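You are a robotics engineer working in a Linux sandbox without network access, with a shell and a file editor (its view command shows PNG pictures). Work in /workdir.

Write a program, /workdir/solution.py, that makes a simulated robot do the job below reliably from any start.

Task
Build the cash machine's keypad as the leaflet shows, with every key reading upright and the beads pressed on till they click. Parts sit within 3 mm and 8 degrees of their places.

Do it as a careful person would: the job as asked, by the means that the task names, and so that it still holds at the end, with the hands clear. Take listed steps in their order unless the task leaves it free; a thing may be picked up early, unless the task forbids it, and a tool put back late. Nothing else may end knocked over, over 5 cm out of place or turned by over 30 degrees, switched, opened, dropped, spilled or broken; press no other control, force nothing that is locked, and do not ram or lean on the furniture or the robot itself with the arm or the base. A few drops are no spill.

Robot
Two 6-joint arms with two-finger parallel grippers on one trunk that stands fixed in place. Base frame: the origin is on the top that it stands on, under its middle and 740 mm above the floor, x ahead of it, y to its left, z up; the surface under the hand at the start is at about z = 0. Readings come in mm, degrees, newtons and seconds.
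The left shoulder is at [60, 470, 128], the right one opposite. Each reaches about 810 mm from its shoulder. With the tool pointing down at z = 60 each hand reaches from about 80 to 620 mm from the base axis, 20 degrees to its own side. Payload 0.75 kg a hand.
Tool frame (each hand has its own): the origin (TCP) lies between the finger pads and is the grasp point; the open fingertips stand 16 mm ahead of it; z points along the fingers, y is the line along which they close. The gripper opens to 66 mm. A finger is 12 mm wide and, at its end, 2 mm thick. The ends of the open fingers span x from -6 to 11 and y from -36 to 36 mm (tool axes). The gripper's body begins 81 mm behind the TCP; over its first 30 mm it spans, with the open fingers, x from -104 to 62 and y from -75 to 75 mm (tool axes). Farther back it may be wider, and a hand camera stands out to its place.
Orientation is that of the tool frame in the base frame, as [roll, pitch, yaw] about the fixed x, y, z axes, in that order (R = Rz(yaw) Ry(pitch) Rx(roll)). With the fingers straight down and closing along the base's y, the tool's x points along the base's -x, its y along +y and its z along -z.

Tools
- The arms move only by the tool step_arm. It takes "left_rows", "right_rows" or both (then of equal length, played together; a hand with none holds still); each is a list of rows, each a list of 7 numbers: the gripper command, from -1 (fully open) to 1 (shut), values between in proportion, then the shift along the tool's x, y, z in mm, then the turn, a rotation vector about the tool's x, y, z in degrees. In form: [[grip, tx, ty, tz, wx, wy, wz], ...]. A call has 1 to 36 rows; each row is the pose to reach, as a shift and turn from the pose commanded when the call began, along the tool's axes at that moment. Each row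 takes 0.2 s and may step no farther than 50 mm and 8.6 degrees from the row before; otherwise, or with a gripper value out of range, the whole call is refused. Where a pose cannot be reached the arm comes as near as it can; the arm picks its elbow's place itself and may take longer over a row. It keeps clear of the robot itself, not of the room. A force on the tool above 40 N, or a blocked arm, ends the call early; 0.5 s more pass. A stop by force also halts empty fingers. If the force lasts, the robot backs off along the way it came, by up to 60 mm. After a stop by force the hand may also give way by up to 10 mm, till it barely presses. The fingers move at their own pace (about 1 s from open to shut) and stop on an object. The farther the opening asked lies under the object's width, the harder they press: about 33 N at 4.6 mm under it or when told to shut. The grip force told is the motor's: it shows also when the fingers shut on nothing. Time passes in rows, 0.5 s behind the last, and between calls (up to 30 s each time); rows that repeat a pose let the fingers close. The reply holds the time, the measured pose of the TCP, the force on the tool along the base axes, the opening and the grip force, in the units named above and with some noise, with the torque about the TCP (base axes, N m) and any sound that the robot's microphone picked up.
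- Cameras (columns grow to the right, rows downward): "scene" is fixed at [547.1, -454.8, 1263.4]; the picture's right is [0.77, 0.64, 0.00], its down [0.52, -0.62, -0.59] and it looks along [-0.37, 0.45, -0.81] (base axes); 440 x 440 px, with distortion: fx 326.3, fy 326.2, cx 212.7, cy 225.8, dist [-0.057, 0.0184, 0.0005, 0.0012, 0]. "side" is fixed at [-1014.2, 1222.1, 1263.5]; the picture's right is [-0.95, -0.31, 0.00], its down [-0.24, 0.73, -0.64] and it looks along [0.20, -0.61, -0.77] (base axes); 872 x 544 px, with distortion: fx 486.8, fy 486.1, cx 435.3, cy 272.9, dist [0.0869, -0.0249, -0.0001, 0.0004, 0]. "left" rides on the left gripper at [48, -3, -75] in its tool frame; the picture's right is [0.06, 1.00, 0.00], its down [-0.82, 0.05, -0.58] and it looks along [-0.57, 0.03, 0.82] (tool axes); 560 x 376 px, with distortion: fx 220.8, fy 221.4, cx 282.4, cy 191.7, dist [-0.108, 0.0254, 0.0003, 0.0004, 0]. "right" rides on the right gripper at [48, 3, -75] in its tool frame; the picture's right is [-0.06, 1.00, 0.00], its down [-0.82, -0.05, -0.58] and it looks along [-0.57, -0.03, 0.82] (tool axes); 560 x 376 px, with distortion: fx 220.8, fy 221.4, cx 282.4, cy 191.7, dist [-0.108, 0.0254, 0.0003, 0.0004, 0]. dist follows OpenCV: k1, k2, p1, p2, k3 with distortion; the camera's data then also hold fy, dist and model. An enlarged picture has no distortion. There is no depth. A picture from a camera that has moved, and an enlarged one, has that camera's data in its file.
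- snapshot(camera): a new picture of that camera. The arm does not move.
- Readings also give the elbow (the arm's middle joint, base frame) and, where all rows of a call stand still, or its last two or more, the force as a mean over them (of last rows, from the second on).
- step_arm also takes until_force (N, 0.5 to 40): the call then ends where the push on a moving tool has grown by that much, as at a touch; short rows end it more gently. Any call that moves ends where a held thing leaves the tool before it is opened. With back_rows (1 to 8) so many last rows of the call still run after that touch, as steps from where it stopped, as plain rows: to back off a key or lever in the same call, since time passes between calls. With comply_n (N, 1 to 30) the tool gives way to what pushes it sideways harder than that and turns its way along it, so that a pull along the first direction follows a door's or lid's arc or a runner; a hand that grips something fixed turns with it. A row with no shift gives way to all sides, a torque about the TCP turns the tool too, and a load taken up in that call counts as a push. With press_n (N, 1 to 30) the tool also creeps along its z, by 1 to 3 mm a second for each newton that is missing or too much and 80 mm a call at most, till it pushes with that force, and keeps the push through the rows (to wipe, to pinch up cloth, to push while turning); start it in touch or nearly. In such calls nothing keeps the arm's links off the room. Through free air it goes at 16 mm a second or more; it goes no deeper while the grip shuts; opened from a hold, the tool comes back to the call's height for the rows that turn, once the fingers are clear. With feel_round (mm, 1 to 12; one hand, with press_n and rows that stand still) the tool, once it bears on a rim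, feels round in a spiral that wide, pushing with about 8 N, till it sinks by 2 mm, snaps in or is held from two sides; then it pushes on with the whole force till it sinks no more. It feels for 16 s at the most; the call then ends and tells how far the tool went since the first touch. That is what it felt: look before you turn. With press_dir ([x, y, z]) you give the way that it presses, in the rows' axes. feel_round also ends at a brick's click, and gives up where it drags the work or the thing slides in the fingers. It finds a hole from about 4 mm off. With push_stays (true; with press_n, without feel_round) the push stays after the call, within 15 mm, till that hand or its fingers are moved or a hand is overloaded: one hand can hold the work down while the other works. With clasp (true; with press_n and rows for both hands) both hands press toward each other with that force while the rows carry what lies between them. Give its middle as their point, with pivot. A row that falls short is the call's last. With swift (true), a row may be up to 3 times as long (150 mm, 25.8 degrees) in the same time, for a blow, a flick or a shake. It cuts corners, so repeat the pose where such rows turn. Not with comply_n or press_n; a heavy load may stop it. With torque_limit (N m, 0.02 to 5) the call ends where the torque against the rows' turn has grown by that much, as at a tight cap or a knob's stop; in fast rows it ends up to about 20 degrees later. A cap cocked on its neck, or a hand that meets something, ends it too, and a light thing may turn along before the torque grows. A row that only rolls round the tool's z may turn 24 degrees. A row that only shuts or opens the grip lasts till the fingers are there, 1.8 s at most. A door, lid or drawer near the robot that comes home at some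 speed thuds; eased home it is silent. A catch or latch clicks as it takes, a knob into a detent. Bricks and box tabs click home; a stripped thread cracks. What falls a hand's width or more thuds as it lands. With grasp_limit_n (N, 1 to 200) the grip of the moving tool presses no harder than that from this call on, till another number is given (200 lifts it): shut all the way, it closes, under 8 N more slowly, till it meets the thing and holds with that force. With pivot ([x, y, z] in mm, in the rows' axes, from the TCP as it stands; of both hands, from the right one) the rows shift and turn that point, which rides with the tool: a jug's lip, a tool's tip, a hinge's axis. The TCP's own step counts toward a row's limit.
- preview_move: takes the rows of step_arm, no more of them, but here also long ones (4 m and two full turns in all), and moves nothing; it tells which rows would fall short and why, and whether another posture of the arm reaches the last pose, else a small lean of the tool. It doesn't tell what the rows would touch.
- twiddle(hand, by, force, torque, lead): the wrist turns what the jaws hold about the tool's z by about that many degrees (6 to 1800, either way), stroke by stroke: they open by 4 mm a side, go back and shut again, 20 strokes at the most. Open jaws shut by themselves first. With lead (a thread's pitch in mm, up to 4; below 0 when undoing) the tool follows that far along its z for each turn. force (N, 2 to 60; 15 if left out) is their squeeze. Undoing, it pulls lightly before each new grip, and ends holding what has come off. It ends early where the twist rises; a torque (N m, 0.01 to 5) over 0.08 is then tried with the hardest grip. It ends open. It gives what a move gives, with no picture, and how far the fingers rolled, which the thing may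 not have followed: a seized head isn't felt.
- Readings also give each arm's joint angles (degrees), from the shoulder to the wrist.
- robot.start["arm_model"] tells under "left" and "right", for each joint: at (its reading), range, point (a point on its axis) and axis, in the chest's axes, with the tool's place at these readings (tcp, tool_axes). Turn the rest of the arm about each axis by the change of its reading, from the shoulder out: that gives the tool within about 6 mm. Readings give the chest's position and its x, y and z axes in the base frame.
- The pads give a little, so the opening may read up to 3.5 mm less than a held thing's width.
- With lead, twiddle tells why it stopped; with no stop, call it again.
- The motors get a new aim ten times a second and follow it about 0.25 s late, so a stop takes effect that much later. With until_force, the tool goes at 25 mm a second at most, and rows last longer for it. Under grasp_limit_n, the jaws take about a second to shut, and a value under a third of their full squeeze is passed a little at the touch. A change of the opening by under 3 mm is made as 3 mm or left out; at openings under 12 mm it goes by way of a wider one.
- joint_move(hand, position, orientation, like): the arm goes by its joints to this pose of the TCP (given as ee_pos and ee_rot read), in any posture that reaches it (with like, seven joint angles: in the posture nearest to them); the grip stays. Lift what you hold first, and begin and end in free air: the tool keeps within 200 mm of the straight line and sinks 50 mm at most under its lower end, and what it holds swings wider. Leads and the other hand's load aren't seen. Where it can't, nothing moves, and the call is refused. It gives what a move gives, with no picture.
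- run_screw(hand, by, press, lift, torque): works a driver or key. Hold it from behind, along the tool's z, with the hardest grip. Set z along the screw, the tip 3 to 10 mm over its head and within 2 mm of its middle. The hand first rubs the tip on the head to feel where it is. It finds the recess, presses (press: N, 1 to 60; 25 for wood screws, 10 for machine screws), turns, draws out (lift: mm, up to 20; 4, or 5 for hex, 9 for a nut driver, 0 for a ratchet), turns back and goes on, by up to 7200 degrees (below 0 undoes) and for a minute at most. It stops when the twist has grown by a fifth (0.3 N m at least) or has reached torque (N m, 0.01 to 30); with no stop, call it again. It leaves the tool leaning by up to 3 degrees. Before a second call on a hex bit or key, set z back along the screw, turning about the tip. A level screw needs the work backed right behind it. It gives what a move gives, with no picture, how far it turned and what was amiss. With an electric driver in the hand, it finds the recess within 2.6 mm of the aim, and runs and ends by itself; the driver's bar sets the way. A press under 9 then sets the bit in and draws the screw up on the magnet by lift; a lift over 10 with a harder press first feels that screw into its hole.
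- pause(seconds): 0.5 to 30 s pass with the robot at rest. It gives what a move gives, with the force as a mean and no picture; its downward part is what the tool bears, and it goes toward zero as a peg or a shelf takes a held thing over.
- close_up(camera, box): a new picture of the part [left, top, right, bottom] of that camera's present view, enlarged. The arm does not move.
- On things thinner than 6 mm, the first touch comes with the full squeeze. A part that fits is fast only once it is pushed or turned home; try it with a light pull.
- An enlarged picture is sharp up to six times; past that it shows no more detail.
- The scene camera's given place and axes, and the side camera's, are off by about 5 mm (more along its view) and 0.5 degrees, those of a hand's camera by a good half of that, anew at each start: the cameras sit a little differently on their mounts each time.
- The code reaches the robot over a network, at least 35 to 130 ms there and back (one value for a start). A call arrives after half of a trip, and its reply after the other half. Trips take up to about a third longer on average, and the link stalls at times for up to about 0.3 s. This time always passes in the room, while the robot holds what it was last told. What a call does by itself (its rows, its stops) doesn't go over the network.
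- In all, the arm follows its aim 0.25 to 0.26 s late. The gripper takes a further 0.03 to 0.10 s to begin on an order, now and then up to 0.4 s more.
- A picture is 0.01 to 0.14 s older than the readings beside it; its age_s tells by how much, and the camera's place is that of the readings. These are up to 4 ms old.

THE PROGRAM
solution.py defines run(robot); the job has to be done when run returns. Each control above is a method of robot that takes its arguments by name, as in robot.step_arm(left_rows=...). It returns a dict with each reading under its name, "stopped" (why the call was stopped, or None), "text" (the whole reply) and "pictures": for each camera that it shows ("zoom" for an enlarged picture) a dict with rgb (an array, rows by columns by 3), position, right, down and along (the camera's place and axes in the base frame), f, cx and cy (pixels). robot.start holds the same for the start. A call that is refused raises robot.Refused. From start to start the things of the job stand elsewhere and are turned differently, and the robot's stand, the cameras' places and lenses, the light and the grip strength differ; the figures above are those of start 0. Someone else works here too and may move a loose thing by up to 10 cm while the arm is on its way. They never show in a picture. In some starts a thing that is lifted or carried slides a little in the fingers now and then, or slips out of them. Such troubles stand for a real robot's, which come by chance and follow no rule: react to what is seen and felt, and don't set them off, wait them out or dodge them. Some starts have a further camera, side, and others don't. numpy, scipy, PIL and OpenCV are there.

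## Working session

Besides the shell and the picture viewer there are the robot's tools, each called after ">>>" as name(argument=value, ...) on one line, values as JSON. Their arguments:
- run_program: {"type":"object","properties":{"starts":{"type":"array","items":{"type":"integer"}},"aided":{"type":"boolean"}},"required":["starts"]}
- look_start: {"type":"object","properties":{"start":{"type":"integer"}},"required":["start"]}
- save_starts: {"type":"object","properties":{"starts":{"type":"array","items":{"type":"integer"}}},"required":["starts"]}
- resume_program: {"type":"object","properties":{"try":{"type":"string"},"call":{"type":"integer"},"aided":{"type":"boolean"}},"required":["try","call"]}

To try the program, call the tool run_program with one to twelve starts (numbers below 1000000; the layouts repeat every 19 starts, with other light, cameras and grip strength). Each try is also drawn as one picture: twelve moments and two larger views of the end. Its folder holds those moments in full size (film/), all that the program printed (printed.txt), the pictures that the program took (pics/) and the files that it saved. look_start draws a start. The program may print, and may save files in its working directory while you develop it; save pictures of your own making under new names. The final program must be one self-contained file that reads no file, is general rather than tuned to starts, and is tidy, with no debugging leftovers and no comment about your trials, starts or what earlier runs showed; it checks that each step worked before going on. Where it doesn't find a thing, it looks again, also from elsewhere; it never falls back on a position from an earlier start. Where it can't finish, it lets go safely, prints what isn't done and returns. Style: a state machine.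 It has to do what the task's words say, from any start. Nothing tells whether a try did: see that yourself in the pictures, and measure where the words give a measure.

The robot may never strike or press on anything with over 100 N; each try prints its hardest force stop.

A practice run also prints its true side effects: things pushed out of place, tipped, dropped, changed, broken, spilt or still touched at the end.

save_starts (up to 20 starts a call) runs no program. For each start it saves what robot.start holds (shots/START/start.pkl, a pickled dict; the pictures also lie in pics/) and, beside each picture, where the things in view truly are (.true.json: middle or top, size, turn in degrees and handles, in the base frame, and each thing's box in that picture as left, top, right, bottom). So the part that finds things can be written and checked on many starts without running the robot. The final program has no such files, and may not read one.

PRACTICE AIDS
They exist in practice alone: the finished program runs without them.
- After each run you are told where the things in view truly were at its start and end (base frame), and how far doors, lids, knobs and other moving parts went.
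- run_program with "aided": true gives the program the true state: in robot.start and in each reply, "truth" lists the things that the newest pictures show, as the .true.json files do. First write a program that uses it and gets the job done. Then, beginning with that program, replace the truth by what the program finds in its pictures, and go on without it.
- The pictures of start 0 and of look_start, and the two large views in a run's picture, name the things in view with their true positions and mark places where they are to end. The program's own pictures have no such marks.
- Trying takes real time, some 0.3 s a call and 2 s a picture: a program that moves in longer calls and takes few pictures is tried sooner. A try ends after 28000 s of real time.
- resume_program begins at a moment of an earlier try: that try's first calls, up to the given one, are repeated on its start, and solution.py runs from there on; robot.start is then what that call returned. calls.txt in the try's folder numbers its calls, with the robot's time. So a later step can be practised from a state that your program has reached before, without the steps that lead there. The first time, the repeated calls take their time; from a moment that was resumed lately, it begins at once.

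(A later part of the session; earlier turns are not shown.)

```bash
cd /workdir; cat src/h_bench.py
```

```text
# ---------------------------------------------------------------- the bench seen from above

class Chart:
    """A grid of cells over the bench; rows run along x."""

    LOW, HIGH = np.array([-60.0, -700]), np.array([760.0, 700])

    def __init__(self, cell):
        self.cell = cell
        self.shape = tuple(((self.HIGH - self.LOW) / cell).astype(int))

    def spots(self, cells):
        return self.LOW + self.cell * np.asarray(cells, float)

    def cells(self, points):
        return np.round((np.asarray(points)[..., :2] - self.LOW) / self.cell).astype(int)

    def fill(self, image, points, value):
        cv2.fillConvexPoly(image, cv2.convexHull(self.cells(points)[:, ::-1].astype(np.int32)), value)

    def mask(self, *hulls):
        image = np.zeros(self.shape, np.uint8)
        for points in hulls:
            self.fill(image, points, 1)
        return image > 0

    def share(self, views, height, mask_of, screens=()):
        """For each cell, the share of the views that show mask_of(view) at that height over it."""
        total, weight = np.zeros((2,) + self.shape, np.float32)
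        spots = self.spots(np.moveaxis(np.indices(self.shape), 0, -1))
        for view in views:
            rise = view.eye[2] - height
            distance = np.sqrt(((spots - view.eye[:2]) ** 2).sum(-1) + rise ** 2)
            near = distance < 1.7 * rise
            points = np.c_[spots[near], np.full(near.sum(), height)]
            uv = view.project(points)
            clear = view.free(uv) & (view.local(points)[:, 2] > 0.5 * distance[near])
            clear &= lookup(view.cover(*screens).astype(np.float32), uv) < 0.5
            trust = clear * (rise / distance[near]) ** 4
            total[near] += trust * lookup(mask_of(view).astype(np.float32), uv)
            weight[near] += trust
        return total / (weight + 1e-3)


def find_mat(views, chart):
    """Low and high corner of the mat, or None."""
    green = morph(chart.share(views, MAT_TOP, lambda view: view.colours.mat) > 0.5, cv2.MORPH_OPEN, 3)
    if green.sum() * chart.cell ** 2 < 40000:
        return None
    spots = chart.spots(np.argwhere(green))
    limits = np.percentile(spots, [0.1, 99.9], axis=0)
    for axis, end, reach in itertools.product((0, 1), (0, 1), (6.0, 3.0)):
        ends = np.c_[limits, [MAT_TOP] * 2]
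        ends[:, axis] = limits[end, axis]
        side = segment(*ends, np.eye(3)[axis] * (2 * end - 1), RISE, 4.0)
        moves = []
        for view in views:
            if (view.eye[axis] - limits[end, axis]) * (2 * end - 1) < 30:
                design, miss, found, _ = find_edges(view, np.eye(4), side, reach)
                found &= np.abs(design[:, 3 + axis]) > 0.6
                moves += list(miss[found] / design[found, 3 + axis])
        if len(moves) > 10:
            limits[end, axis] += np.median(moves)
    return limits


def find_plate(views, chart, card, holes, edges_of, heights):
    """Fit of a card plate as large as the frame, with or without the key holes, in a chart of card colour."""
    reach = int(145 / chart.cell)
    spots = np.moveaxis(np.indices((2 * reach + 1,) * 2) - reach, 0, -1) * chart.cell
    padded = cv2.copyMakeBorder(card, *(reach,) * 4, cv2.BORDER_CONSTANT)
    guesses = []
    for yaw in range(-180, 180, 6):
        local = spots @ turn(Z * yaw)[:2, :2]
        outside = (np.abs(local) - HALF["frame"][:2]).max(-1)
        in_holes = np.any([(np.abs(local - seat[:2]) < HALF[kind_of(name)][:2] - 2).all(-1)
                           for name, seat in KEY_SEATS.items()], 0)
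        body, rim = (outside < 0) & ~in_holes, (outside > 0) & (outside < 14)
        pattern = body / body.sum() - rim / rim.sum() + (-1 if holes else 1) * in_holes / in_holes.sum()
        score = cv2.matchTemplate(padded, pattern.astype(np.float32), cv2.TM_CCORR)
        guesses.append((score.max(), yaw, chart.spots(np.unravel_index(score.argmax(), score.shape))))
    _, yaw, spot = max(guesses, key=lambda guess: guess[0])
    views = sorted(views, key=lambda view: -view.free(view.project(apply(flat(*spot, 20), BASE_SOLID * 0.7))).sum()
                   * view.scale((*spot, 20)))[:5]
    fits = [fit_edges(views, flat(*spot, height, yaw + half_turn), edges_of, (0.1, 0.1, 5, 6, 6, 0.4), (9, 5, 3, 1.5))
            for half_turn in (0, 180) for height in heights]
    return max(fits, key=lambda fit: fit.support)


def bright_card(view):
    colours = view.colours
    card = colours.warm & ~colours.yellow & ~colours.red & ~view.hidden
    return card & (colours.light > 0.7 * np.percentile(colours.light[card], 85)) if card.any() else card


def coloured(view):
    """Pixels that are neither mat nor table; the grey round the switch's red button counts with it."""
    colours = view.colours
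    red = morph(colours.red & ~view.hidden, cv2.MORPH_OPEN, 1)
    return colours.warm | colours.lime | colours.black | morph(red, cv2.MORPH_DILATE, 5 * view.focal[0] / view.eye[2])


class Bench:
    """What is known of the bench. Its frame is the robot's, made square and level with the mat's ruling."""

    LEAFLET_GAP, LEAFLET_HALF, LEAFLET_SLOPE, LEAFLET_TOP = 38.0, 215.0, 1.88, 275.0

    def __init__(self):
        self.lines = None
        self.mat = None
        self.base = None
        self.parts = []
        self.chart = Chart(2.0)
        self.unexplained = np.zeros(self.chart.shape, bool)
        self.clutter = np.zeros(self.chart.shape, np.float32)
        self.fallen = None

    def anchor(self, views, grids):
        """Places the mat's heavy lines where the read camera poses put them on average."""
        phases = [np.exp(2j * np.pi * (view.eye[:2] - grid[0][:2, 3] + grid[2]) / (5 * GRID))
                  for view, grid in zip(views, grids) if grid and None not in grid[2]]
        if phases:
            self.lines = np.angle(np.sum(phases, 0)) / (2 * np.pi) * 5 * GRID

    def register(self, arm, reading, view, grid):
        """Corrects a view's camera and the arm's calibration by the mat's ruling; returns whether it could."""
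        expected = arm.calibration.true(reading) @ arm.mount
        view.camera = expected
        if grid is None or self.lines is None:
            return False
        camera, covariance, heavy = grid[0].copy(), grid[1], grid[2]
        doubt = moved_covariance(arm.calibration.doubt(reading), expected[:3, 3] - reading[:3, 3]) + covariance
        for axis in range(2):
            offset = camera[axis, 3] + self.lines[axis] - expected[axis, 3]
            nearest = wrap(offset, GRID)
            counted = nearest if heavy[axis] is None else wrap(offset - heavy[axis], 5 * GRID)
            sure = doubt[3 + axis, 3 + axis] < 1.5 ** 2
            if sure and abs(counted - nearest) > 1:
                arm.calibration.loosen()
                return False
            if heavy[axis] is None and not sure:
                return False
            camera[axis, 3] = expected[axis, 3] + counted
        surprise = step_to(camera, expected)
        if surprise @ np.linalg.solve(doubt, surprise) > 60:
            arm.calibration.loosen()
            return False
        tool = camera @ inverse(arm.mount)
        arm.calibration.learn(reading, tool, moved_covariance(covariance, tool[:3, 3] - camera[:3, 3]))
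        view.camera = arm.calibration.true(reading) @ arm.mount
        return True

    def top_plate(self):
        """Pose and edges of the frame if it is seated, else of the base; and the seated parts that stand above it."""
        frame = self.part("frame")
        if frame is None or not frame.seated:
            return self.base, base_edges, []
        return frame.pose, frame_edges, [solid for part in self.parts if part.seated and part.place[2] > frame.place[2] + 1
                                         for solid in part.solids()]

    def fit_plate(self, views, screens, prior, reaches):
        """Fit of the keypad's top plate to those of its edges that the screens do not hide, or None."""
        plate, edges_of, standing = self.top_plate()
        views = [view.masked(morph(view.cover(*screens, *standing), cv2.MORPH_DILATE, 0.5 * view.scale(plate[:3, 3])))
                 for view in views]
        starts = [step_to(shifted(self.base, Z * (plate[2, 3] - BASE_TOP)), plate), *SIDE_STEPS / 2]
        fit = best_fit(views, plate, edges_of, prior, reaches, starts, 0.9)
        log('   plate', fit.support, fit.seen, step_to(fit.pose, plate))  #dbg
        show(views[0], 'base' if edges_of is base_edges else 'frame', fit.pose)  #dbg
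        return fit if fit.support > 0.6 and fit.seen > 0.1 else None

    def register_by_plate(self, arm, view, screens):
        """Corrects a view's camera and the arm's calibration by the keypad's edges; returns whether it could."""
        fit = self.fit_plate([view], screens, (0.5, 0.5, 0.5, 3, 3, 1.5), (5, 3, 1.5, 1.0))
        if fit is None or fit.support < 0.7 or fit.seen < 0.2:
            return False
        tool = self.top_plate()[0] @ inverse(fit.pose) @ arm.tool
        covariance = 9 * moved_covariance(fit.covariance, tool[:3, 3] - fit.pose[:3, 3])
        if norm(step_to(tool, arm.tool)) > 2:
            arm.calibration.loosen()
        arm.calibration.learn(arm.reading, tool, covariance)
        view.camera = arm.tool @ arm.mount
        return True

    def part(self, name):
        return next((part for part in self.parts if part.name == name), None)

    def on_keypad(self, place, margin=0.0):
        return bool((np.abs(apply(inverse(self.base), place)) < HALF["frame"] + margin)[:2].all())

    def work_area(self, margin):
        (near, right), (far, left) = self.mat
        return self.chart.mask(np.array([(x, y) for x in (50, far + margin) for y in (right - margin, left + margin)]))

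    def map_plates(self, views):
        """Finds the mat and the base if they are not known yet, and the frame while it is loose."""
        if self.mat is None:
            self.mat = find_mat(views, self.chart)
            if self.mat is None:
                return
        coarse = Chart(4.0)
        card = coarse.share(views, BASE_TOP - 3, bright_card) * self.work_area(35)[::2, ::2][:coarse.shape[0]]
        frame = self.part("frame")
        if not (frame and frame.seated):
            free = card if self.base is None else card * ~coarse.mask(apply(self.base, BASE_SOLID))
            fit = find_plate(views, coarse, free, True, frame_edges, (FRAME_RACK + 3, MAT_TOP + 3))
            self.parts = [part for part in self.parts if part is not frame]
            if fit.support > 0.5:
                self.parts.append(Part("frame", fit.pose, "frame"))
                card *= ~coarse.mask(*self.parts[-1].solids())
        if self.base is None:
            fit = find_plate(views, coarse, card, False, base_edges, (BASE_TOP,))
            if fit.support > 0.65:
                self.base = flat(*fit.pose[:2, 3], BASE_TOP, yaw_of(fit.pose))

    def map_loose_things(self, views):
        """Charts where small things lie, and how high the large ones may be."""
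        plates = [apply(self.base, BASE_SOLID)] + [part.solids()[0] for part in self.parts if part.kind == "frame"]
        shares = [self.chart.share(views, height, coloured, plates) for height in (8, 19)]
        filled = morph(np.maximum(*shares) > 0.6, cv2.MORPH_CLOSE, 2) & (self.fixed_heights(self.chart) < 9)
        filled &= ~morph(self.chart.mask(*plates), cv2.MORPH_DILATE, 2)
        large = morph(filled, cv2.MORPH_OPEN, 14) & ~self.work_area(-25)
        for _ in range(4):
            large = morph(large, cv2.MORPH_DILATE, 1) & filled | large
        depth = cv2.distanceTransform(large.astype(np.uint8), cv2.DIST_L2, 3) * self.chart.cell
        self.clutter = np.where(large, np.minimum(18 + 2.0 * depth, 125), 0).astype(np.float32)
        self.unexplained = morph(filled & ~large & self.work_area(70), cv2.MORPH_OPEN, 1)
        for part in self.parts:
            self.explain(part)

    def red_spots(self, views):
        """Points on the keypad that show a red which no known part explains."""
        height = BASE_TOP + 11
        known = [part.solids()[0] for part in self.parts if part.kind in ("bead", "switch")]
        red = (self.chart.share(views, height, lambda view: view.colours.red) > 0.4) & ~morph(self.chart.mask(*known), cv2.MORPH_DILATE, 1)
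        cells = cv2.connectedComponentsWithStats(morph(red, cv2.MORPH_OPEN, 1).astype(np.uint8))[3][1:, ::-1]
        return [point for spot in self.chart.spots(cells) if self.on_keypad(point := np.r_[spot, height], 10)]

    def suspect(self, points):
        """Marks the bench under some points as taken by something unknown."""
        self.unexplained |= self.chart.mask(points) & (self.fixed_heights(self.chart) <= MAT_TOP)

    def explain(self, part):
        covered = self.chart.mask(*part.solids())
        self.unexplained &= ~morph(covered, cv2.MORPH_DILATE, 4)
        self.unexplained &= morph(self.unexplained, cv2.MORPH_OPEN, 2) | ~morph(covered, cv2.MORPH_DILATE, 10)

    def carve(self, view):
        """Clears the unexplained cells through which a view shows bare mat or table."""
        cells = np.argwhere(self.unexplained)
        spots = self.chart.spots(cells)
        points = np.c_[spots, self.ground(spots) + 5]
        uv, colours = view.project(points), view.colours
        table = colours.grey & ~morph(coloured(view), cv2.MORPH_DILATE, 4) & (colours.light < 250)
        bare = np.zeros(view.shape, bool)
        for mask, darkest in ((colours.mat, 0.4), (table, 0.7)):
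            if mask.any():
                bare |= mask & (colours.light > darkest * np.median(colours.light[mask]))
        bare = morph(bare, cv2.MORPH_OPEN, 2)
        near = np.linalg.norm(points - view.eye, axis=1) < 1.4 * view.eye[2]
        self.unexplained[tuple(cells[near & view.free(uv) & (lookup(bare.astype(np.float32), uv) > 0.5)].T)] = False

    def leads(self):
        """Middles of the unexplained patches, with their radii."""
        depth = cv2.distanceTransform(self.unexplained.astype(np.uint8), cv2.DIST_L2, 5)
        depth, leads = blur(depth, 1.0) * self.chart.cell, []
        while depth.max() > 3.0:
            row, column = np.unravel_index(depth.argmax(), depth.shape)
            leads.append((self.chart.spots((row, column)), float(depth.max())))
            cv2.circle(depth, (int(column), int(row)), int(max(depth.max() + 8, 15) / self.chart.cell), 0, -1)
        return leads

    def ground(self, spot):
        """Height of the mat or the table at a spot, or at several."""
        return MAT_TOP * ((spot[..., :2] > self.mat[0]) & (spot[..., :2] < self.mat[1])).all(-1)

    def levels(self, point):
        """Heights of the flat grounds on which a part near a point may lie, the likeliest first."""
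        local = np.abs(apply(inverse(self.base), point)[:2]) - HALF["frame"][:2]
        framed = any(part.seated and part.kind == "frame" for part in self.parts)
        bench = list(dict.fromkeys(self.ground(point + np.r_[[0 * Z], 50 * CORNERS])))
        keypad = [BASE_TOP + FRAME_THICKNESS, BASE_TOP] if framed else [BASE_TOP, BASE_TOP - POCKET_DEPTH]
        return bench if local.max() > 15 else bench[:1] + keypad[:1] if local.max() > 0 else keypad

    def fixed_heights(self, chart):
        """Height chart of the robot's own feet, the mat, the leaflet and the base with its jig."""
        heights = np.zeros(chart.shape, np.float32)
        if self.base is not None:
            (near, right), (far, left) = self.mat
            chart.fill(heights, np.array([(near, right), (near, left), (far, right), (far, left)]), MAT_TOP)
            rows, columns = (chart.LOW[axis] + chart.cell * np.arange(chart.shape[axis]) for axis in range(2))
            wedge = np.clip((rows - far - self.LEAFLET_GAP) * self.LEAFLET_SLOPE, 0, self.LEAFLET_TOP)
            np.maximum(heights, wedge[:, None] * (np.abs(columns - self.base[1, 3]) < self.LEAFLET_HALF), out=heights)
            chart.fill(heights, apply(self.base, CORNERS * (85, 111, 0)), BASE_TOP - 8)
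            chart.fill(heights, apply(self.base, BASE_SOLID), BASE_TOP)
            chart.fill(heights, apply(self.base, POCKET_MIDDLE + CORNERS * (*POCKET_HALF, 0)), BASE_TOP - POCKET_DEPTH)
            for peg in PEGS:
                chart.fill(heights, apply(self.base, peg + ring(4, 0)), BASE_TOP + PEG_HEIGHT)
        for foot in SHOULDER.values():
            chart.fill(heights, foot + ring(108, 0, 24), 35)
            chart.fill(heights, foot + ring(68, 0, 24), 170)
        chart.fill(heights, ring(52, 0, 24), 25)
        chart.fill(heights, ring(36, 0, 24), 900)
        return heights

    def terrain(self, *without, caution=1.0):
        """All that stands on the bench, without some parts; with less caution the large things are taken to be lower."""
        chart = Chart(1.0)
        heights = self.fixed_heights(chart)
        others = np.maximum(self.clutter * caution, self.unexplained * np.float32(30 * (caution > 0)))
        np.maximum(heights, cv2.resize(others, chart.shape[::-1], interpolation=cv2.INTER_NEAREST), out=heights)
        things = np.zeros_like(heights)
        solids = [solid for part in self.parts if part not in without for solid in part.solids()]
        for solid in sorted(solids, key=lambda solid: solid[:, 2].max()):
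            chart.fill(things, solid, float(solid[:, 2].max()))
        np.maximum(heights, things, out=heights)
        if self.fallen is not None:
            heights += 35 * caution * chart.mask(self.fallen + ring(170, 0))
        return Terrain(chart, heights)


class Terrain:
    """The height of whatever stands on each spot of the bench."""

    def __init__(self, chart, heights):
        self.chart = chart
        self._spread = {0: heights}

    def heights(self, points, spread):
        """Greatest height within so many millimetres of each point."""
        if spread not in self._spread:
            self._spread[spread] = cv2.dilate(self._spread[0], disc(spread))
        cells = np.clip(self.chart.cells(points), 0, np.array(self.chart.shape) - 1)
        return self._spread[spread][cells[..., 0], cells[..., 1]]

    def clearance(self, points, spread, floor=0.0):
        return (points[..., 2] - np.maximum(self.heights(points, spread), floor)).min(-1)
```

```bash
cd /workdir; cat src/g_find.py src/g_search.py
```

```text
# ---------------------------------------------------------------- finding parts in pictures

PEN_INSET = {"key": 1.75, "cancel": 1.4, "confirm": 1.4}
PLATE_HALF, PLATE_TOP = 9.1, 6.5
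BORE = 3.2
SIDE_STEPS = np.array([np.r_[0, 0, 0, 4 * way] for way in (X, -X, Y, -Y)])
RESTING = (0.02, 0.02, 5, 4, 4, 0.02)
PATCH = 11.5 - np.stack(np.meshgrid(np.arange(24), np.arange(24), indexing="ij"), -1)
PATCH_CELL = {"key": (0.8, 0.8), "cancel": (0.5, 1.0), "confirm": (0.5, 1.0)}
# The writing on the keys, as 24 rows of 24 bits.
GLYPHS = {
    "1": "0000000000400000e00001e00007e0000ee0001cc00038c00070c00000c00000c00001c0"
         "000180000180000180000180000300000300000300000300000200000000000000000000",
    "2": "000f80001fe00018f00000300000380000380000300000700000700001e00003c0000f80"
         "001e0000780000f00001c00003f80001ffc0001fe0000000000000000000000000000000",
    "3": "000000000e00003fe0003ff00000700000700000700000700000f00007e0000fc00003c0"
         "0000e000006000006000806001c0e000e0c000f380007f80003e00000000000000000000",
    "4": "00c00000c00001c00001c00001c00001c00001c70001870001870001830001c30001ff00"
         "00ff00007f00000300000300000300000300000300000300000000000000000000000000",
    "5": "00000000ffc000ffc001c3c001c00001c00001c00000f80000fe00000f800003800001c0"
         "0000c00000c00001c00001c001c18001ff8000ff00003e00000000000000000000000000",
    "6": "000180000300000600000e00000c00001800003800003000007000007f0000ff8000e180"
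         "00c0c000c0c000c1c000e180007f80007f00001c00000000000000000000019f8001f000",
    "7": "000000000000007000007c00000f00000380000180000180001f00000fe0000360000300"
         "000300000600000600000600000600000600000600000400000000000000000000000000",
    "8": "003e0000ff8000c18000c0c000c0c000e180007380003f00001e00007e0000e70000c380"
         "01818001818001018001818001c38000ff00003c00000000000000000000000000000000",
    "9": "000000003f00007f8000e18000c18000c18000c18000c300006300007f00003f00000300"
         "00030000030000018000038000038000018000038000010000000000000001ff8001f900",
    "cancel": "00000000000000000000000000000000000438000478000440000440000443b9b443bbf4"
              "42aa5442aa7442aa6442aa447baabe73abb2208100000000000000000000000000000000",
    "confirm": "00000000000000000000000000000000000000040030060070020040000042ef5647effe"
               "45e3aa45022a45062a45062a77062a220208000000000000000000000000000000000000",
}


def outline(view, frame, solids, spacing=1.5):
    """Edges of the silhouette that a body of convex solids shows to a view."""
    hulls, rims = [], []
    for solid in solids:
        uv = view.project(apply(frame, solid)).astype(np.float32)
        order = cv2.convexHull(uv, returnPoints=False).ravel()
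        corners = solid[np.r_[order, order[0]]]
        sides = np.diff(corners, axis=0)
        marks = np.r_[0, np.cumsum(np.linalg.norm(sides, axis=1))]
        ticks = np.arange(spacing / 2, marks[-1], spacing)
        side = np.searchsorted(marks, ticks) - 1
        points = corners[side] + unit(sides[side]) * (ticks - marks[side])[:, None]
        hulls.append(uv[order])
        rims.append(Edges(points, unit(points - solid.mean(0)), unit(sides[side]), np.full(len(ticks), STEP)))
    if len(solids) == 1:
        return rims[0]
    outer = [[cv2.pointPolygonTest(hull, point, True) < -0.3 for point in view.project(apply(frame, rim.points)).tolist()]
             for rim, hull in zip(rims, hulls[::-1])]
    return rims[0][np.array(outer[0])] + rims[1][np.array(outer[1])]


def part_edges(kind, sunk=0.0):
    """The function that gives the edges which a view shows of a kind of part, whose foot may be sunk in a hole."""
    half = HALF[kind]
    if kind == "switch":
        marks = circle(9 * Z, 6, STEP) + rectangle(PLATE_TOP * Z, (PLATE_HALF,) * 2, FALL, 1, 1.5)
    elif kind == "stick":
        marks = rectangle(TONGUE_MIDDLE + Z, TONGUE_HALF[:2], STEP, 8, 3)
    elif kind in PEN_INSET:
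        marks = rectangle(half[2] * Z, half[:2] - PEN_INSET[kind], LINE, 2.5, 1.5)

    def visible(view, frame):
        sight = unit(apply(inverse(frame), view.eye))
        edges = outline(view, frame, SOLIDS[kind])
        edges = edges[edges.points[:, 2] > sunk - half[2] - 0.01]
        if kind == "bead":
            return edges + circle(math.copysign(half[2], sight[2]) * Z, BORE, RISE)
        return edges + marks if sight[2] > 0.3 else edges

    return frame_edges if kind == "frame" else visible


def quadrangles(view, point, radius):
    """Corners of the smooth four-sided patches that a view shows near a point."""
    scale, middle = view.scale(point), view.project(point)
    sigma = max(1.0, 0.2 * scale)
    smooth = blur(view.log, sigma)
    slope = np.hypot(cv2.Sobel(smooth, -1, 1, 0), cv2.Sobel(smooth, -1, 0, 1)).max(-1) * sigma / 3.2
    found = []
    for threshold in (0.05, 0.09, 0.16, 0.28):
        count, labels, stats, centres = cv2.connectedComponentsWithStats((slope < threshold).astype(np.uint8), connectivity=4)
        for label in range(1, count):
            if not 60 < stats[label, 4] / scale ** 2 < 2200 or norm(centres[label] - middle) > radius * scale:
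                continue
            rim = cv2.findContours((labels == label).astype(np.uint8), cv2.RETR_EXTERNAL, cv2.CHAIN_APPROX_NONE)[0][0]
            corners = four_corners(rim)
            if corners is not None and all(np.abs(corners.mean(0) - other.mean(0)).max() > scale or abs(
                    cv2.contourArea(corners) / cv2.contourArea(other) - 1) > 0.12 for other in found):
                found.append(corners)
    return found


def four_corners(contour):
    """Corners of a contour that is a quadrangle with rounded corners, counterclockwise in the picture."""
    hull = cv2.convexHull(contour, clockwise=True)[:, 0].astype(np.float32)
    area = cv2.contourArea(hull)
    if len(hull) < 4 or cv2.contourArea(contour) < 0.6 * area:
        return None
    first, second = np.unravel_index(np.linalg.norm(hull[:, None] - hull, axis=-1).argmax(), (len(hull),) * 2)
    aside = (hull - hull[first]) @ ((hull[second] - hull[first])[::-1] * (1, -1))
    tips = sorted({first, second, aside.argmax(), aside.argmin()})
    if len(tips) < 4:
        return None
    lines = []
    for start, end in zip(tips, tips[1:] + [tips[0] + len(hull)]):
        chain = hull[np.arange(start, end + 1) % len(hull)]
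        marks = np.r_[0, np.cumsum(np.linalg.norm(np.diff(chain, axis=0), axis=1))]
        ends = [[np.interp(share * marks[-1], marks, values) for values in chain.T] + [1] for share in (0.22, 0.78)]
        lines.append(np.cross(*ends))
    corners = np.cross(lines, np.roll(lines, 1, 0))
    if np.abs(corners[:, 2]).min() < 1e-6:
        return None
    corners = (corners[:, :2] / corners[:, 2:]).astype(np.float32)
    return corners if cv2.isContourConvex(corners) and 0.97 < cv2.contourArea(corners) / area < 1.13 else None


def face_poses(view, corners, half):
    """Poses of a level rectangle, seen from above, that has these corners in a view."""
    rays = np.ascontiguousarray(view.rays(corners)[:, :2])
    model = np.array([(1, 1, 0), (-1, 1, 0), (-1, -1, 0), (1, -1, 0)], float) * (*half, 0)
    for start in range(1 if half[0] == half[1] else 2):
        _, turns, places, errors = cv2.solvePnPGeneric(model, np.roll(rays, start, 0), np.eye(3), None, flags=cv2.SOLVEPNP_IPPE)
        for vector, place, error in zip(turns, places, errors.ravel()):
            if error * place[2, 0] < min(0.6, 0.12 + 2.5 * errors.min() * place[2, 0]):
                yield view.camera @ pose(place.ravel(), cv2.Rodrigues(vector)[0])


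def face_patch(view, frame, kind):
    """The middle of a key's face, straightened, as the share of light that ink takes away."""
    points = apply(frame, np.dstack([PATCH * PATCH_CELL[kind], np.full(PATCH.shape[:2], HALF[kind][2])]))
    patch = lookup(blur(view.grey, max(0.5, 0.25 * view.scale(frame[:3, 3]))), view.project(points))
    return cv2.morphologyEx(patch, cv2.MORPH_BLACKHAT, disc(3))


def glyph(name):
    bits = np.unpackbits(np.frombuffer(bytes.fromhex(GLYPHS[name]), np.uint8))
    return bits.reshape(PATCH.shape[:2]).astype(np.float32)


def read_face(view, frame, kind):
    """How well the writing on a face matches a key's, that key's name, and its pose with the writing upright."""
    patch = cv2.copyMakeBorder(blur(face_patch(view, frame, kind), 0.6), 1, 1, 1, 1, cv2.BORDER_CONSTANT)
    readings = [(float(cv2.matchTemplate(np.rot90(patch, -quarters).copy(), blur(glyph(name), 0.7), cv2.TM_CCOEFF_NORMED).max()),
                 name, quarters)
                for name in GLYPHS if kind_of(name) == kind for quarters in range(0, 4, 1 if kind == "key" else 2)]
    score, name, quarters = max(readings)
    return score, name, frame @ flat(0, 0, 0, 90 * quarters)


def keys_in(view, point, radius):
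    """The keys near a point whose faces a view shows, the clearest first."""
    found = []
    for corners in quadrangles(view, point, radius):
        for kind, inset in PEN_INSET.items():
            for face in face_poses(view, corners, HALF[kind][:2] - inset - 0.7):
                frame = face @ pose(-Z * HALF[kind][2])
                if abs(frame[2, 3] - point[2]) < 25:
                    fit = fit_edges([view], frame, part_edges(kind), (8, 8, 8, 5, 5, 5), (1.2, 0.8, 0.5))
                    score, name, frame = read_face(view, fit.pose, kind)
                    if fit.support > 0.55 and score > (0.75 if kind == "key" else 0.6):
                        found.append((score + fit.support, Part(kind, frame, name)))
    keys = []
    for _, key in sorted(found, key=lambda entry: -entry[0]):
        if all(key.name != other.name and angle(key.place - view.eye, other.place - view.eye) > 4 for other in keys):
            keys.append(key)
    return keys


def resting_axes(kind):
    """Attitudes in which a part may lie on the bench."""
    def spun(axes, period, step=15):
        return [turn(Z * yaw) @ axes for yaw in range(0, period, step)]

    if kind == "bead":
        return [np.eye(3)] + spun(turn(X * 90), 180, 30)
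    if kind == "switch":
        leaning = [turn(way * 24) @ axes for way in (X, -X, Y, -Y) for axes in spun(np.eye(3), 90)]
        return spun(np.eye(3), 90) + spun(turn(X * 90), 360) + leaning
    if kind == "stick":
        return [axes for tilt in (0 * X, 15 * Y, -13 * Y, 90 * X, -90 * X, 180 * X) for axes in spun(turn(tilt), 360, 8)]
    lying = spun(turn(X * 90), 180, 12)
    return lying + (spun(np.eye(3), 90) if kind == "key" else spun(turn(Y * 90), 180, 12) + spun(np.eye(3), 180))


WARM, RED, BLACK, PLAIN = range(4)


def painted(kind, frame, eye):
    """Convex pieces of a part with their colours, those at the back first."""
    sight = apply(inverse(frame), eye)
    if kind == "switch":
        body, button = (SOLIDS[kind][0], BLACK), (SOLIDS[kind][1], RED)
        plate = CORNERS * (PLATE_HALF, PLATE_HALF, 0) + PLATE_TOP * Z, PLAIN
        return [body, plate, button] if sight[2] > 6 else [button, body]
    return [(solid, RED if kind == "bead" else WARM) for solid in SOLIDS[kind]]


def paints(view, point):
    """Masks of card, red and dark in a view, as they show near a point."""
    colours = view.colours
    card = morph(colours.warm & ~colours.red | colours.lime, cv2.MORPH_CLOSE, 1.2 * view.scale(point))
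    around = view.cover(point + CORNERS * (40, 40, 0)) & ~view.hidden
    usual = np.percentile(colours.light[around], 65) if around.any() else 0
    dark = (colours.light < usual * np.where(colours.mat, 0.38, 0.68)) & ~card & ~colours.red
    return np.dstack([card, colours.red, dark]).astype(np.float32)


def colour_match(view, kind, frame):
    """The share of a part's silhouette that has the colours it should have."""
    masks, labels = paints(view, frame[:3, 3]), np.full(view.shape, PLAIN)
    for solid, colour in painted(kind, frame, view.eye):
        labels[view.cover(apply(frame, solid))] = colour
    shares = [masks[shown, colour].mean() for colour in (WARM, RED, BLACK)
              if (shown := (labels == colour) & ~view.hidden).sum() > 20]
    return float(max(shares, default=0.0))


def shape_guesses(kind, views, point, reach, grounds):
    """Resting poses near a point, with how well their silhouettes match the views' colours; the best first."""
    cell, half = (1.5, 48) if kind == "stick" else (1.0, 26 + int(HALF[kind][0]))
    cells = int(reach / cell)
    ticks = np.arange(-half - cells, half + cells + 1) * cell
    level = point + np.dstack([*np.meshgrid(ticks, ticks, indexing="ij"), np.zeros((len(ticks),) * 2)])
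    maps = [np.where(view.free(uv)[..., None], lookup(paints(view, point), uv), np.float32(0.3))
            for view in views for uv in [view.project(level)]]
    middle = np.concatenate(SOLIDS[kind]).mean(0)
    guesses = []
    for axes, ground in itertools.product(resting_axes(kind), grounds):
        lowest = (np.concatenate(SOLIDS[kind]) @ axes[2]).min()
        frame = pose((*(point - axes @ middle)[:2], ground - lowest), axes)
        score = np.zeros((2 * cells + 1,) * 2)
        for view, masks in zip(views, maps):
            labels = np.full((2 * half + 1,) * 2, 255, np.uint8)
            for solid, colour in painted(kind, frame, view.eye):
                rays = apply(frame, solid) - view.eye
                spots = (view.eye + rays * (point[2] - view.eye[2]) / rays[:, 2:] - point)[:, 1::-1] / cell + half
                cv2.fillConvexPoly(labels, cv2.convexHull(np.round(8 * spots).astype(np.int32)), colour, shift=3)
            band = morph(labels < 255, cv2.MORPH_DILATE, 3) & (labels == 255) | (labels == PLAIN)
            shown = [colour for colour in (WARM, RED, BLACK) if (labels == colour).any()]
            for colour in shown:
                pattern = (labels == colour) / (labels == colour).sum() - band / band.sum()
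                score += cv2.matchTemplate(masks[..., colour], pattern.astype(np.float32), cv2.TM_CCORR) / len(shown)
        best = np.unravel_index(np.argmax(score), score.shape)
        guesses.append((float(score.max()) / len(views), shifted(frame, (*(np.array(best) - cells) * cell, 0))))
    return sorted(guesses, key=lambda guess: -guess[0])


def fit_shape(kind, views, point, reach, grounds):
    """The best fit of a kind of part to the views near a point, and how convincing it is, from 0 to 1."""
    options = []
    for score, frame in shape_guesses(kind, views, point, reach, grounds)[:12]:
        if score > 0.4:
            fit = fit_edges(views, frame, part_edges(kind), (6, 6, 8, 3, 3, 1.5), (2.5, 1.5, 1.0, 0.6))
            options.append((score * fit.support, fit))
    return max(options, key=lambda option: option[0], default=(0.0, None))


def refit(views, kind, frame, prior, starts=SIDE_STEPS, sunk=0.0):
    """Fit of a part that should be close to a pose, tried from several starts, or None if the views do not show it."""
    best = best_fit(views, frame, part_edges(kind, sunk), prior, (3, 2, 1.2, 0.8, 0.5), starts, 0.85)
    log('   refit', kind, best.support, best.seen, colour_match(views[-1], kind, best.pose), step_to(best.pose, frame))  #dbg
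    show(views[-1], kind, best.pose)  #dbg
    return best if best.support > 0.55 and best.seen > 0.3 else None


def stick_ends(view, frame):
    edges = part_edges("stick")(view, frame)
    return edges[np.abs(edges.points[:, 0] + 45) > 29]


def fit_stick(views, frame):
    """Of the stick's poses that have the tongue much where a given one has it, the fit whose ends match the views best."""
    fits = []
    for way, shift in itertools.product((0 * X, X, Y, Z), (0, -8, 8, -16, 16)):
        rival = frame @ pose(TONGUE_MIDDLE + shift * X, turn(way * 180)) @ pose(-TONGUE_MIDDLE)
        fit = fit_edges(views, rival, part_edges("stick"), (6, 6, 6, 5, 5, 5), (4, 2.5, 1.5, 1.0, 0.6))
        fit.support *= fit_edges(views, fit.pose, stick_ends, (0.3,) * 6, (0.6,)).support
        fits.append(fit)
    log('   stick', [round(float(max(f.support for f in fits[k:k + 5])), 2) for k in range(0, 20, 5)])  #dbg
    return max(fits, key=lambda fit: fit.support)


def at_rest(views, kind, frame, levels):
    """A fitted pose, made exactly level and set on a ground if it nearly is so, or if the views agree better with that."""
    if kind == "bead":
        side = unit(np.cross(Z, frame[:3, 2]) + 1e-6 * Y)
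        frame = pose(frame[:3, 3], np.c_[np.cross(side, frame[:3, 2]), side, frame[:3, 2]])
    up = frame[:3, np.abs(frame[2, :3]).argmax()]
    up = up * np.sign(up[2])
    if angle(up, Z) > 15:
        return frame
    level = pose(frame[:3, 3], turn(unit(np.cross(up, Z)) * angle(up, Z)) @ frame[:3, :3])
    lowest = apply(level, np.concatenate(SOLIDS[kind]))[:, 2].min()
    edges_of, sight = part_edges(kind), frame[:3, 3] - views[-1].eye
    options = [(fit_edges(views, frame, edges_of, (0.02,) * 6, (0.6,)).support, frame)]
    for drop in np.subtract(levels, lowest):
        fit = best_fit(views, shifted(level, sight * drop / sight[2]), edges_of, RESTING, (1.5, 1.0, 0.6), SIDE_STEPS / 2, 0.85)
        options.append((fit.support + (abs(drop) < 3 and angle(up, Z) < (12 if kind == "bead" else 6)), fit.pose))
    return max(options, key=lambda option: option[0])[1]


def is_level(kind, frame):
    return np.abs(frame[2, :3]).max() > 0.99999 or kind == "bead" and abs(frame[2, 2]) < 0.005


def fit_lying(views, kind, frame, levels):
    """The pose of a loose part that should be close to a given one, or None. One that lay level likely still does."""
    fit = refit(views, kind, frame, RESTING) if is_level(kind, frame) else None
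    if fit is None or fit.support < 0.8:
        free = refit(views, kind, frame, (3, 3, 5, 4, 4, 1.5))
        if free and (fit is None or free.support > fit.support + 0.08):
            fit = free
    if fit is None or fit.support < 0.9 and kind != "frame" and colour_match(views[-1], kind, fit.pose) < 0.5:
        return None
    return fit.pose if kind == "bead" or is_level(kind, fit.pose) else at_rest(views, kind, fit.pose, levels)


def narrow_end(views, frame):
    """How clearly the views from a bead's side show its narrow face at the top end of a pose (below 0: at the other end)."""
    def misfit(view, end):
        edges_of = part_edges("bead")
        end = fit_edges([view], end, edges_of, (6, 6, 8, 2, 2, 2), (1.2, 0.8, 0.5)).pose
        _, miss, found, in_sight = find_edges(view, end, edges_of(view, end), 0.8)
        return math.sqrt(np.where(found & in_sight, np.minimum(miss ** 2, 0.16), 0.16).mean())

    return sum(misfit(view, frame @ OVER) - misfit(view, frame) for view in views
               if abs(unit(view.eye - frame[:3, 3]) @ frame[:3, 2]) < 0.55)

# ---------------------------------------------------------------- searching for card that has fallen on card

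SLOPES = 8
FACES = [np.eye(3)] * 4 + [turn(way * 90) for way in (X, -X, Y, -Y)] + [turn(X * 180)]


@functools.cache
def creases(kind):
    """Points on the edges of a part, taken as boxes; with each, its edge's direction and the normals of the faces there."""
    boxes = [(0 * Z, HALF[kind], True)] + [(TONGUE_MIDDLE, TONGUE_HALF, True)] * (kind == "stick")
    if kind == "frame":
        boxes += [(seat, np.r_[HALF[kind_of(name)][:2] + PLAY, 3], False) for name, seat in KEY_SEATS.items()]
    rows = []
    for (middle, half, solid), axis, a, b in itertools.product(boxes, range(3), (-1, 1), (-1, 1)):
        along, first, second = np.roll(np.eye(3), -axis, 0) * [[1], [a], [b]]
        count = round(half[axis] / (9 if kind == "frame" else 4.5))
        if solid or (first + second)[2] > 0:
            rows += [(middle + half * (share * along + first + second), along, *((first, second) if solid else (Z, Z)))
                     for share in (2 * np.arange(count) + 1) / max(count, 1) - 1]
    return np.moveaxis(np.array(rows), 1, 0)


def edge_distances(view, scale):
    """For each slope, how many millimetres each pixel is from an edge of that slope."""
    sigma = max(0.8, 0.5 * scale)
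    layers = blur(view.grey[..., None] + 2 * (view.log - view.grey[..., None]), sigma)
    right, down = (cv2.Sobel(layers, -1, *order) * sigma for order in ((1, 0), (0, 1)))
    weak = max(130, 4000 * np.percentile(np.hypot(right, down).max(-1)[~view.hidden], 30))
    edges = cv2.Canny((1000 * right).astype(np.int16), (1000 * down).astype(np.int16), weak, 2 * weak, L2gradient=True) > 0
    edges &= morph(~view.colours.mat, cv2.MORPH_DILATE, 2) & ~view.hidden
    normal = np.arctan2(blur(2 * (right * down).sum(-1), sigma), blur((right ** 2 - down ** 2).sum(-1), sigma)) / 2
    return np.array([cv2.distanceTransform((~edges | (np.abs(np.cos(normal - np.pi * k / SLOPES)) > 0.3)).astype(np.uint8),
                                           cv2.DIST_L2, 3) for k in range(SLOPES)]) / scale


def edge_gains(view, distances, scale, tolerance):
    """What an edge of a part wins on each pixel: much by a lone edge of its slope, nothing in a pattern, a loss on the mat."""
    near = np.exp(-0.5 * (distances / tolerance) ** 2)
    gains = near - np.array([blur(layer, 3 * tolerance * scale) for layer in near])
    gains[:, morph(view.colours.mat, cv2.MORPH_ERODE, tolerance * scale)] = -0.5
    gains[:, view.hidden] = 0
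    return np.pad(gains, ((0, 0), (1, 1), (1, 1)))


def edge_scores(kind, views, gains, axes, places):
    """The mean gain of a part's visible edges, for many poses."""
    points, along, first, second = creases(kind)
    placed, ways = points @ axes.swapaxes(1, 2) + places[:, None], along @ axes.swapaxes(1, 2)
    total, weight = 0, 0
    for view, gain in zip(views, gains):
        sight = (view.eye - places)[:, None] @ axes - points
        visible = ((sight * first).sum(-1) > 0) | ((sight * second).sum(-1) > 0)
        uv = view.project(placed)
        run = view.project(placed + ways) - uv
        slope = np.round(np.arctan2(run[..., 1], run[..., 0]) * SLOPES / np.pi).astype(int) % SLOPES
        column, row = np.moveaxis(np.clip(uv + 1.5, 0, np.array(view.shape[::-1]) + 1).astype(int), -1, 0)
        total, weight = total + (gain[slope, row, column] * visible).sum(1), weight + visible.sum(1)
    return total / weight


def fallen_poses(kind, views, terrain, around, reach):
    """Poses on the terrain, within reach of a given one, in which a part's edges match the views; the best first.
    Random poses are tried, then others ever closer round the best of them."""
    random, count = np.random.default_rng(0), 60000
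    faces = np.array(FACES[:1] if kind == "frame" else FACES[:6] + FACES[8:] if kind == "stick" else FACES)
    spins = yaw_of(around) + np.where(random.random(count) < 0.6, random.normal(0, 15, count), random.uniform(0, 360, count))
    tilts = random.normal(0, 8 if kind == "frame" else 17, (count, 3)) * (1, 1, 0) * (random.random((count, 1)) < 0.7)
    axes = (Rotation.from_rotvec(tilts, degrees=True) * Rotation.from_rotvec(spins[:, None] * Z, degrees=True)).as_matrix()
    axes = axes @ faces[random.integers(len(faces), size=count)]
    places = around[:3, 3] + random.normal(0, reach / 2, (count, 3)) * (1, 1, 0)
    scales = [view.scale(around[:3, 3]) for view in views]
    distances = [edge_distances(view, scale) for view, scale in zip(views, scales)]
    size = norm(creases(kind)[0].std(0))
    for tolerance in (4.0, 3.5, 3.0, 2.5, 2.0, 1.6, 1.3, 1.0):
        gains = [edge_gains(*arguments, tolerance) for arguments in zip(views, distances, scales)]
        scores = []
        for first in range(0, len(axes), 4000):
            some = np.s_[first:first + 4000]
            gap = terrain.clearance(creases(kind)[0] @ axes[some].swapaxes(1, 2) + places[some, None], 0)
            places[some, 2] -= gap if len(axes) == count else gap - gap.clip(-FRAME_THICKNESS, PEG_HEIGHT)
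            scores += list(edge_scores(kind, views, gains, axes[some], places[some]))
        order = np.argsort(scores)[::-1]
        cells = np.round(np.c_[places, size * axes[:, :, 0], size * axes[:, :, 2]][order] / (3 * tolerance))
        best = order[np.sort(np.unique(cells, axis=0, return_index=True)[1])[:int(150 * tolerance)]]
        found = [(scores[index], pose(places[index], axes[index])) for index in best]
        steps = random.normal(0, 0.7 * tolerance, (len(best), 24, 6)) * random.random((len(best), 24, 1)) * 1.5
        steps[:, 0] = 0
        axes = Rotation.from_rotvec(steps[..., :3].reshape(-1, 3) / size).as_matrix() @ axes[best].repeat(24, 0)
        places = places[best].repeat(24, 0) + steps[..., 3:].reshape(-1, 3)
    return found


def fit_frame(views, frame):
    """Of the frame's poses that have the square holes much where a given one has some, the fit with the most support."""
    rivals = [frame @ flat(*(KEY_SEATS[name][:2]), 0, yaw) @ pose(-KEY_SEATS["5"])
              for name in "123456789" for yaw in range(0, 360, 90)]
    fits = [fit_edges(views, rival, frame_edges, (3, 3, 3, 3, 3, 3), (3, 1.5, 1.0)) for rival in rivals]
    return max(fits, key=lambda fit: fit.support * min(fit.seen, 0.4))


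def fit_switch(views, frame):
    """Of the switch's poses that have the body much where a given one has it, the fit that has the button on red."""
    def redness(fit):
        return max((lookup(view.colours.red.astype(np.float32), view.project(apply(fit.pose, ring(4, 9)))).mean()
                    for view in views if apply(inverse(fit.pose), view.eye)[2] > 9), default=0)

    fits = [fit_edges(views, frame @ pose(axes=face), part_edges("switch"), (6, 6, 6, 3, 3, 3), (4, 2.5, 1.5, 1.0, 0.6))
            for face in FACES[3:]]
    return max(fits, key=lambda fit: fit.support + 0.5 * redness(fit))


def fit_fallen(kind, views, terrain, around):
    """The best fit of a part that has fallen from a pose."""
    guesses = []
    for _, frame in fallen_poses(kind, views, terrain, around, 60):
        if len(guesses) < 25 and all(norm(step_to(frame, other) * (0.3, 0.3, 0.3, 1, 1, 1)) > 5 for other in guesses):
            guesses.append(frame)
    fits = [fit_edges(views, frame, part_edges(kind), (4, 4, 4, 3, 3, 3), (3, 2, 1.2, 0.8, 0.5)) for frame in guesses]
    fits.sort(key=lambda fit: -fit.support * min(fit.seen, 0.4))
    log('   fallen', kind, [round(float(fit.support), 2) for fit in fits[:6]])  #dbg
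    if fit_rivals := {"stick": fit_stick, "frame": fit_frame, "switch": fit_switch}.get(kind):
        fits = [fit_rivals(views, fit.pose) for fit in fits[:3]]
    return max(fits, key=lambda fit: fit.support)
```

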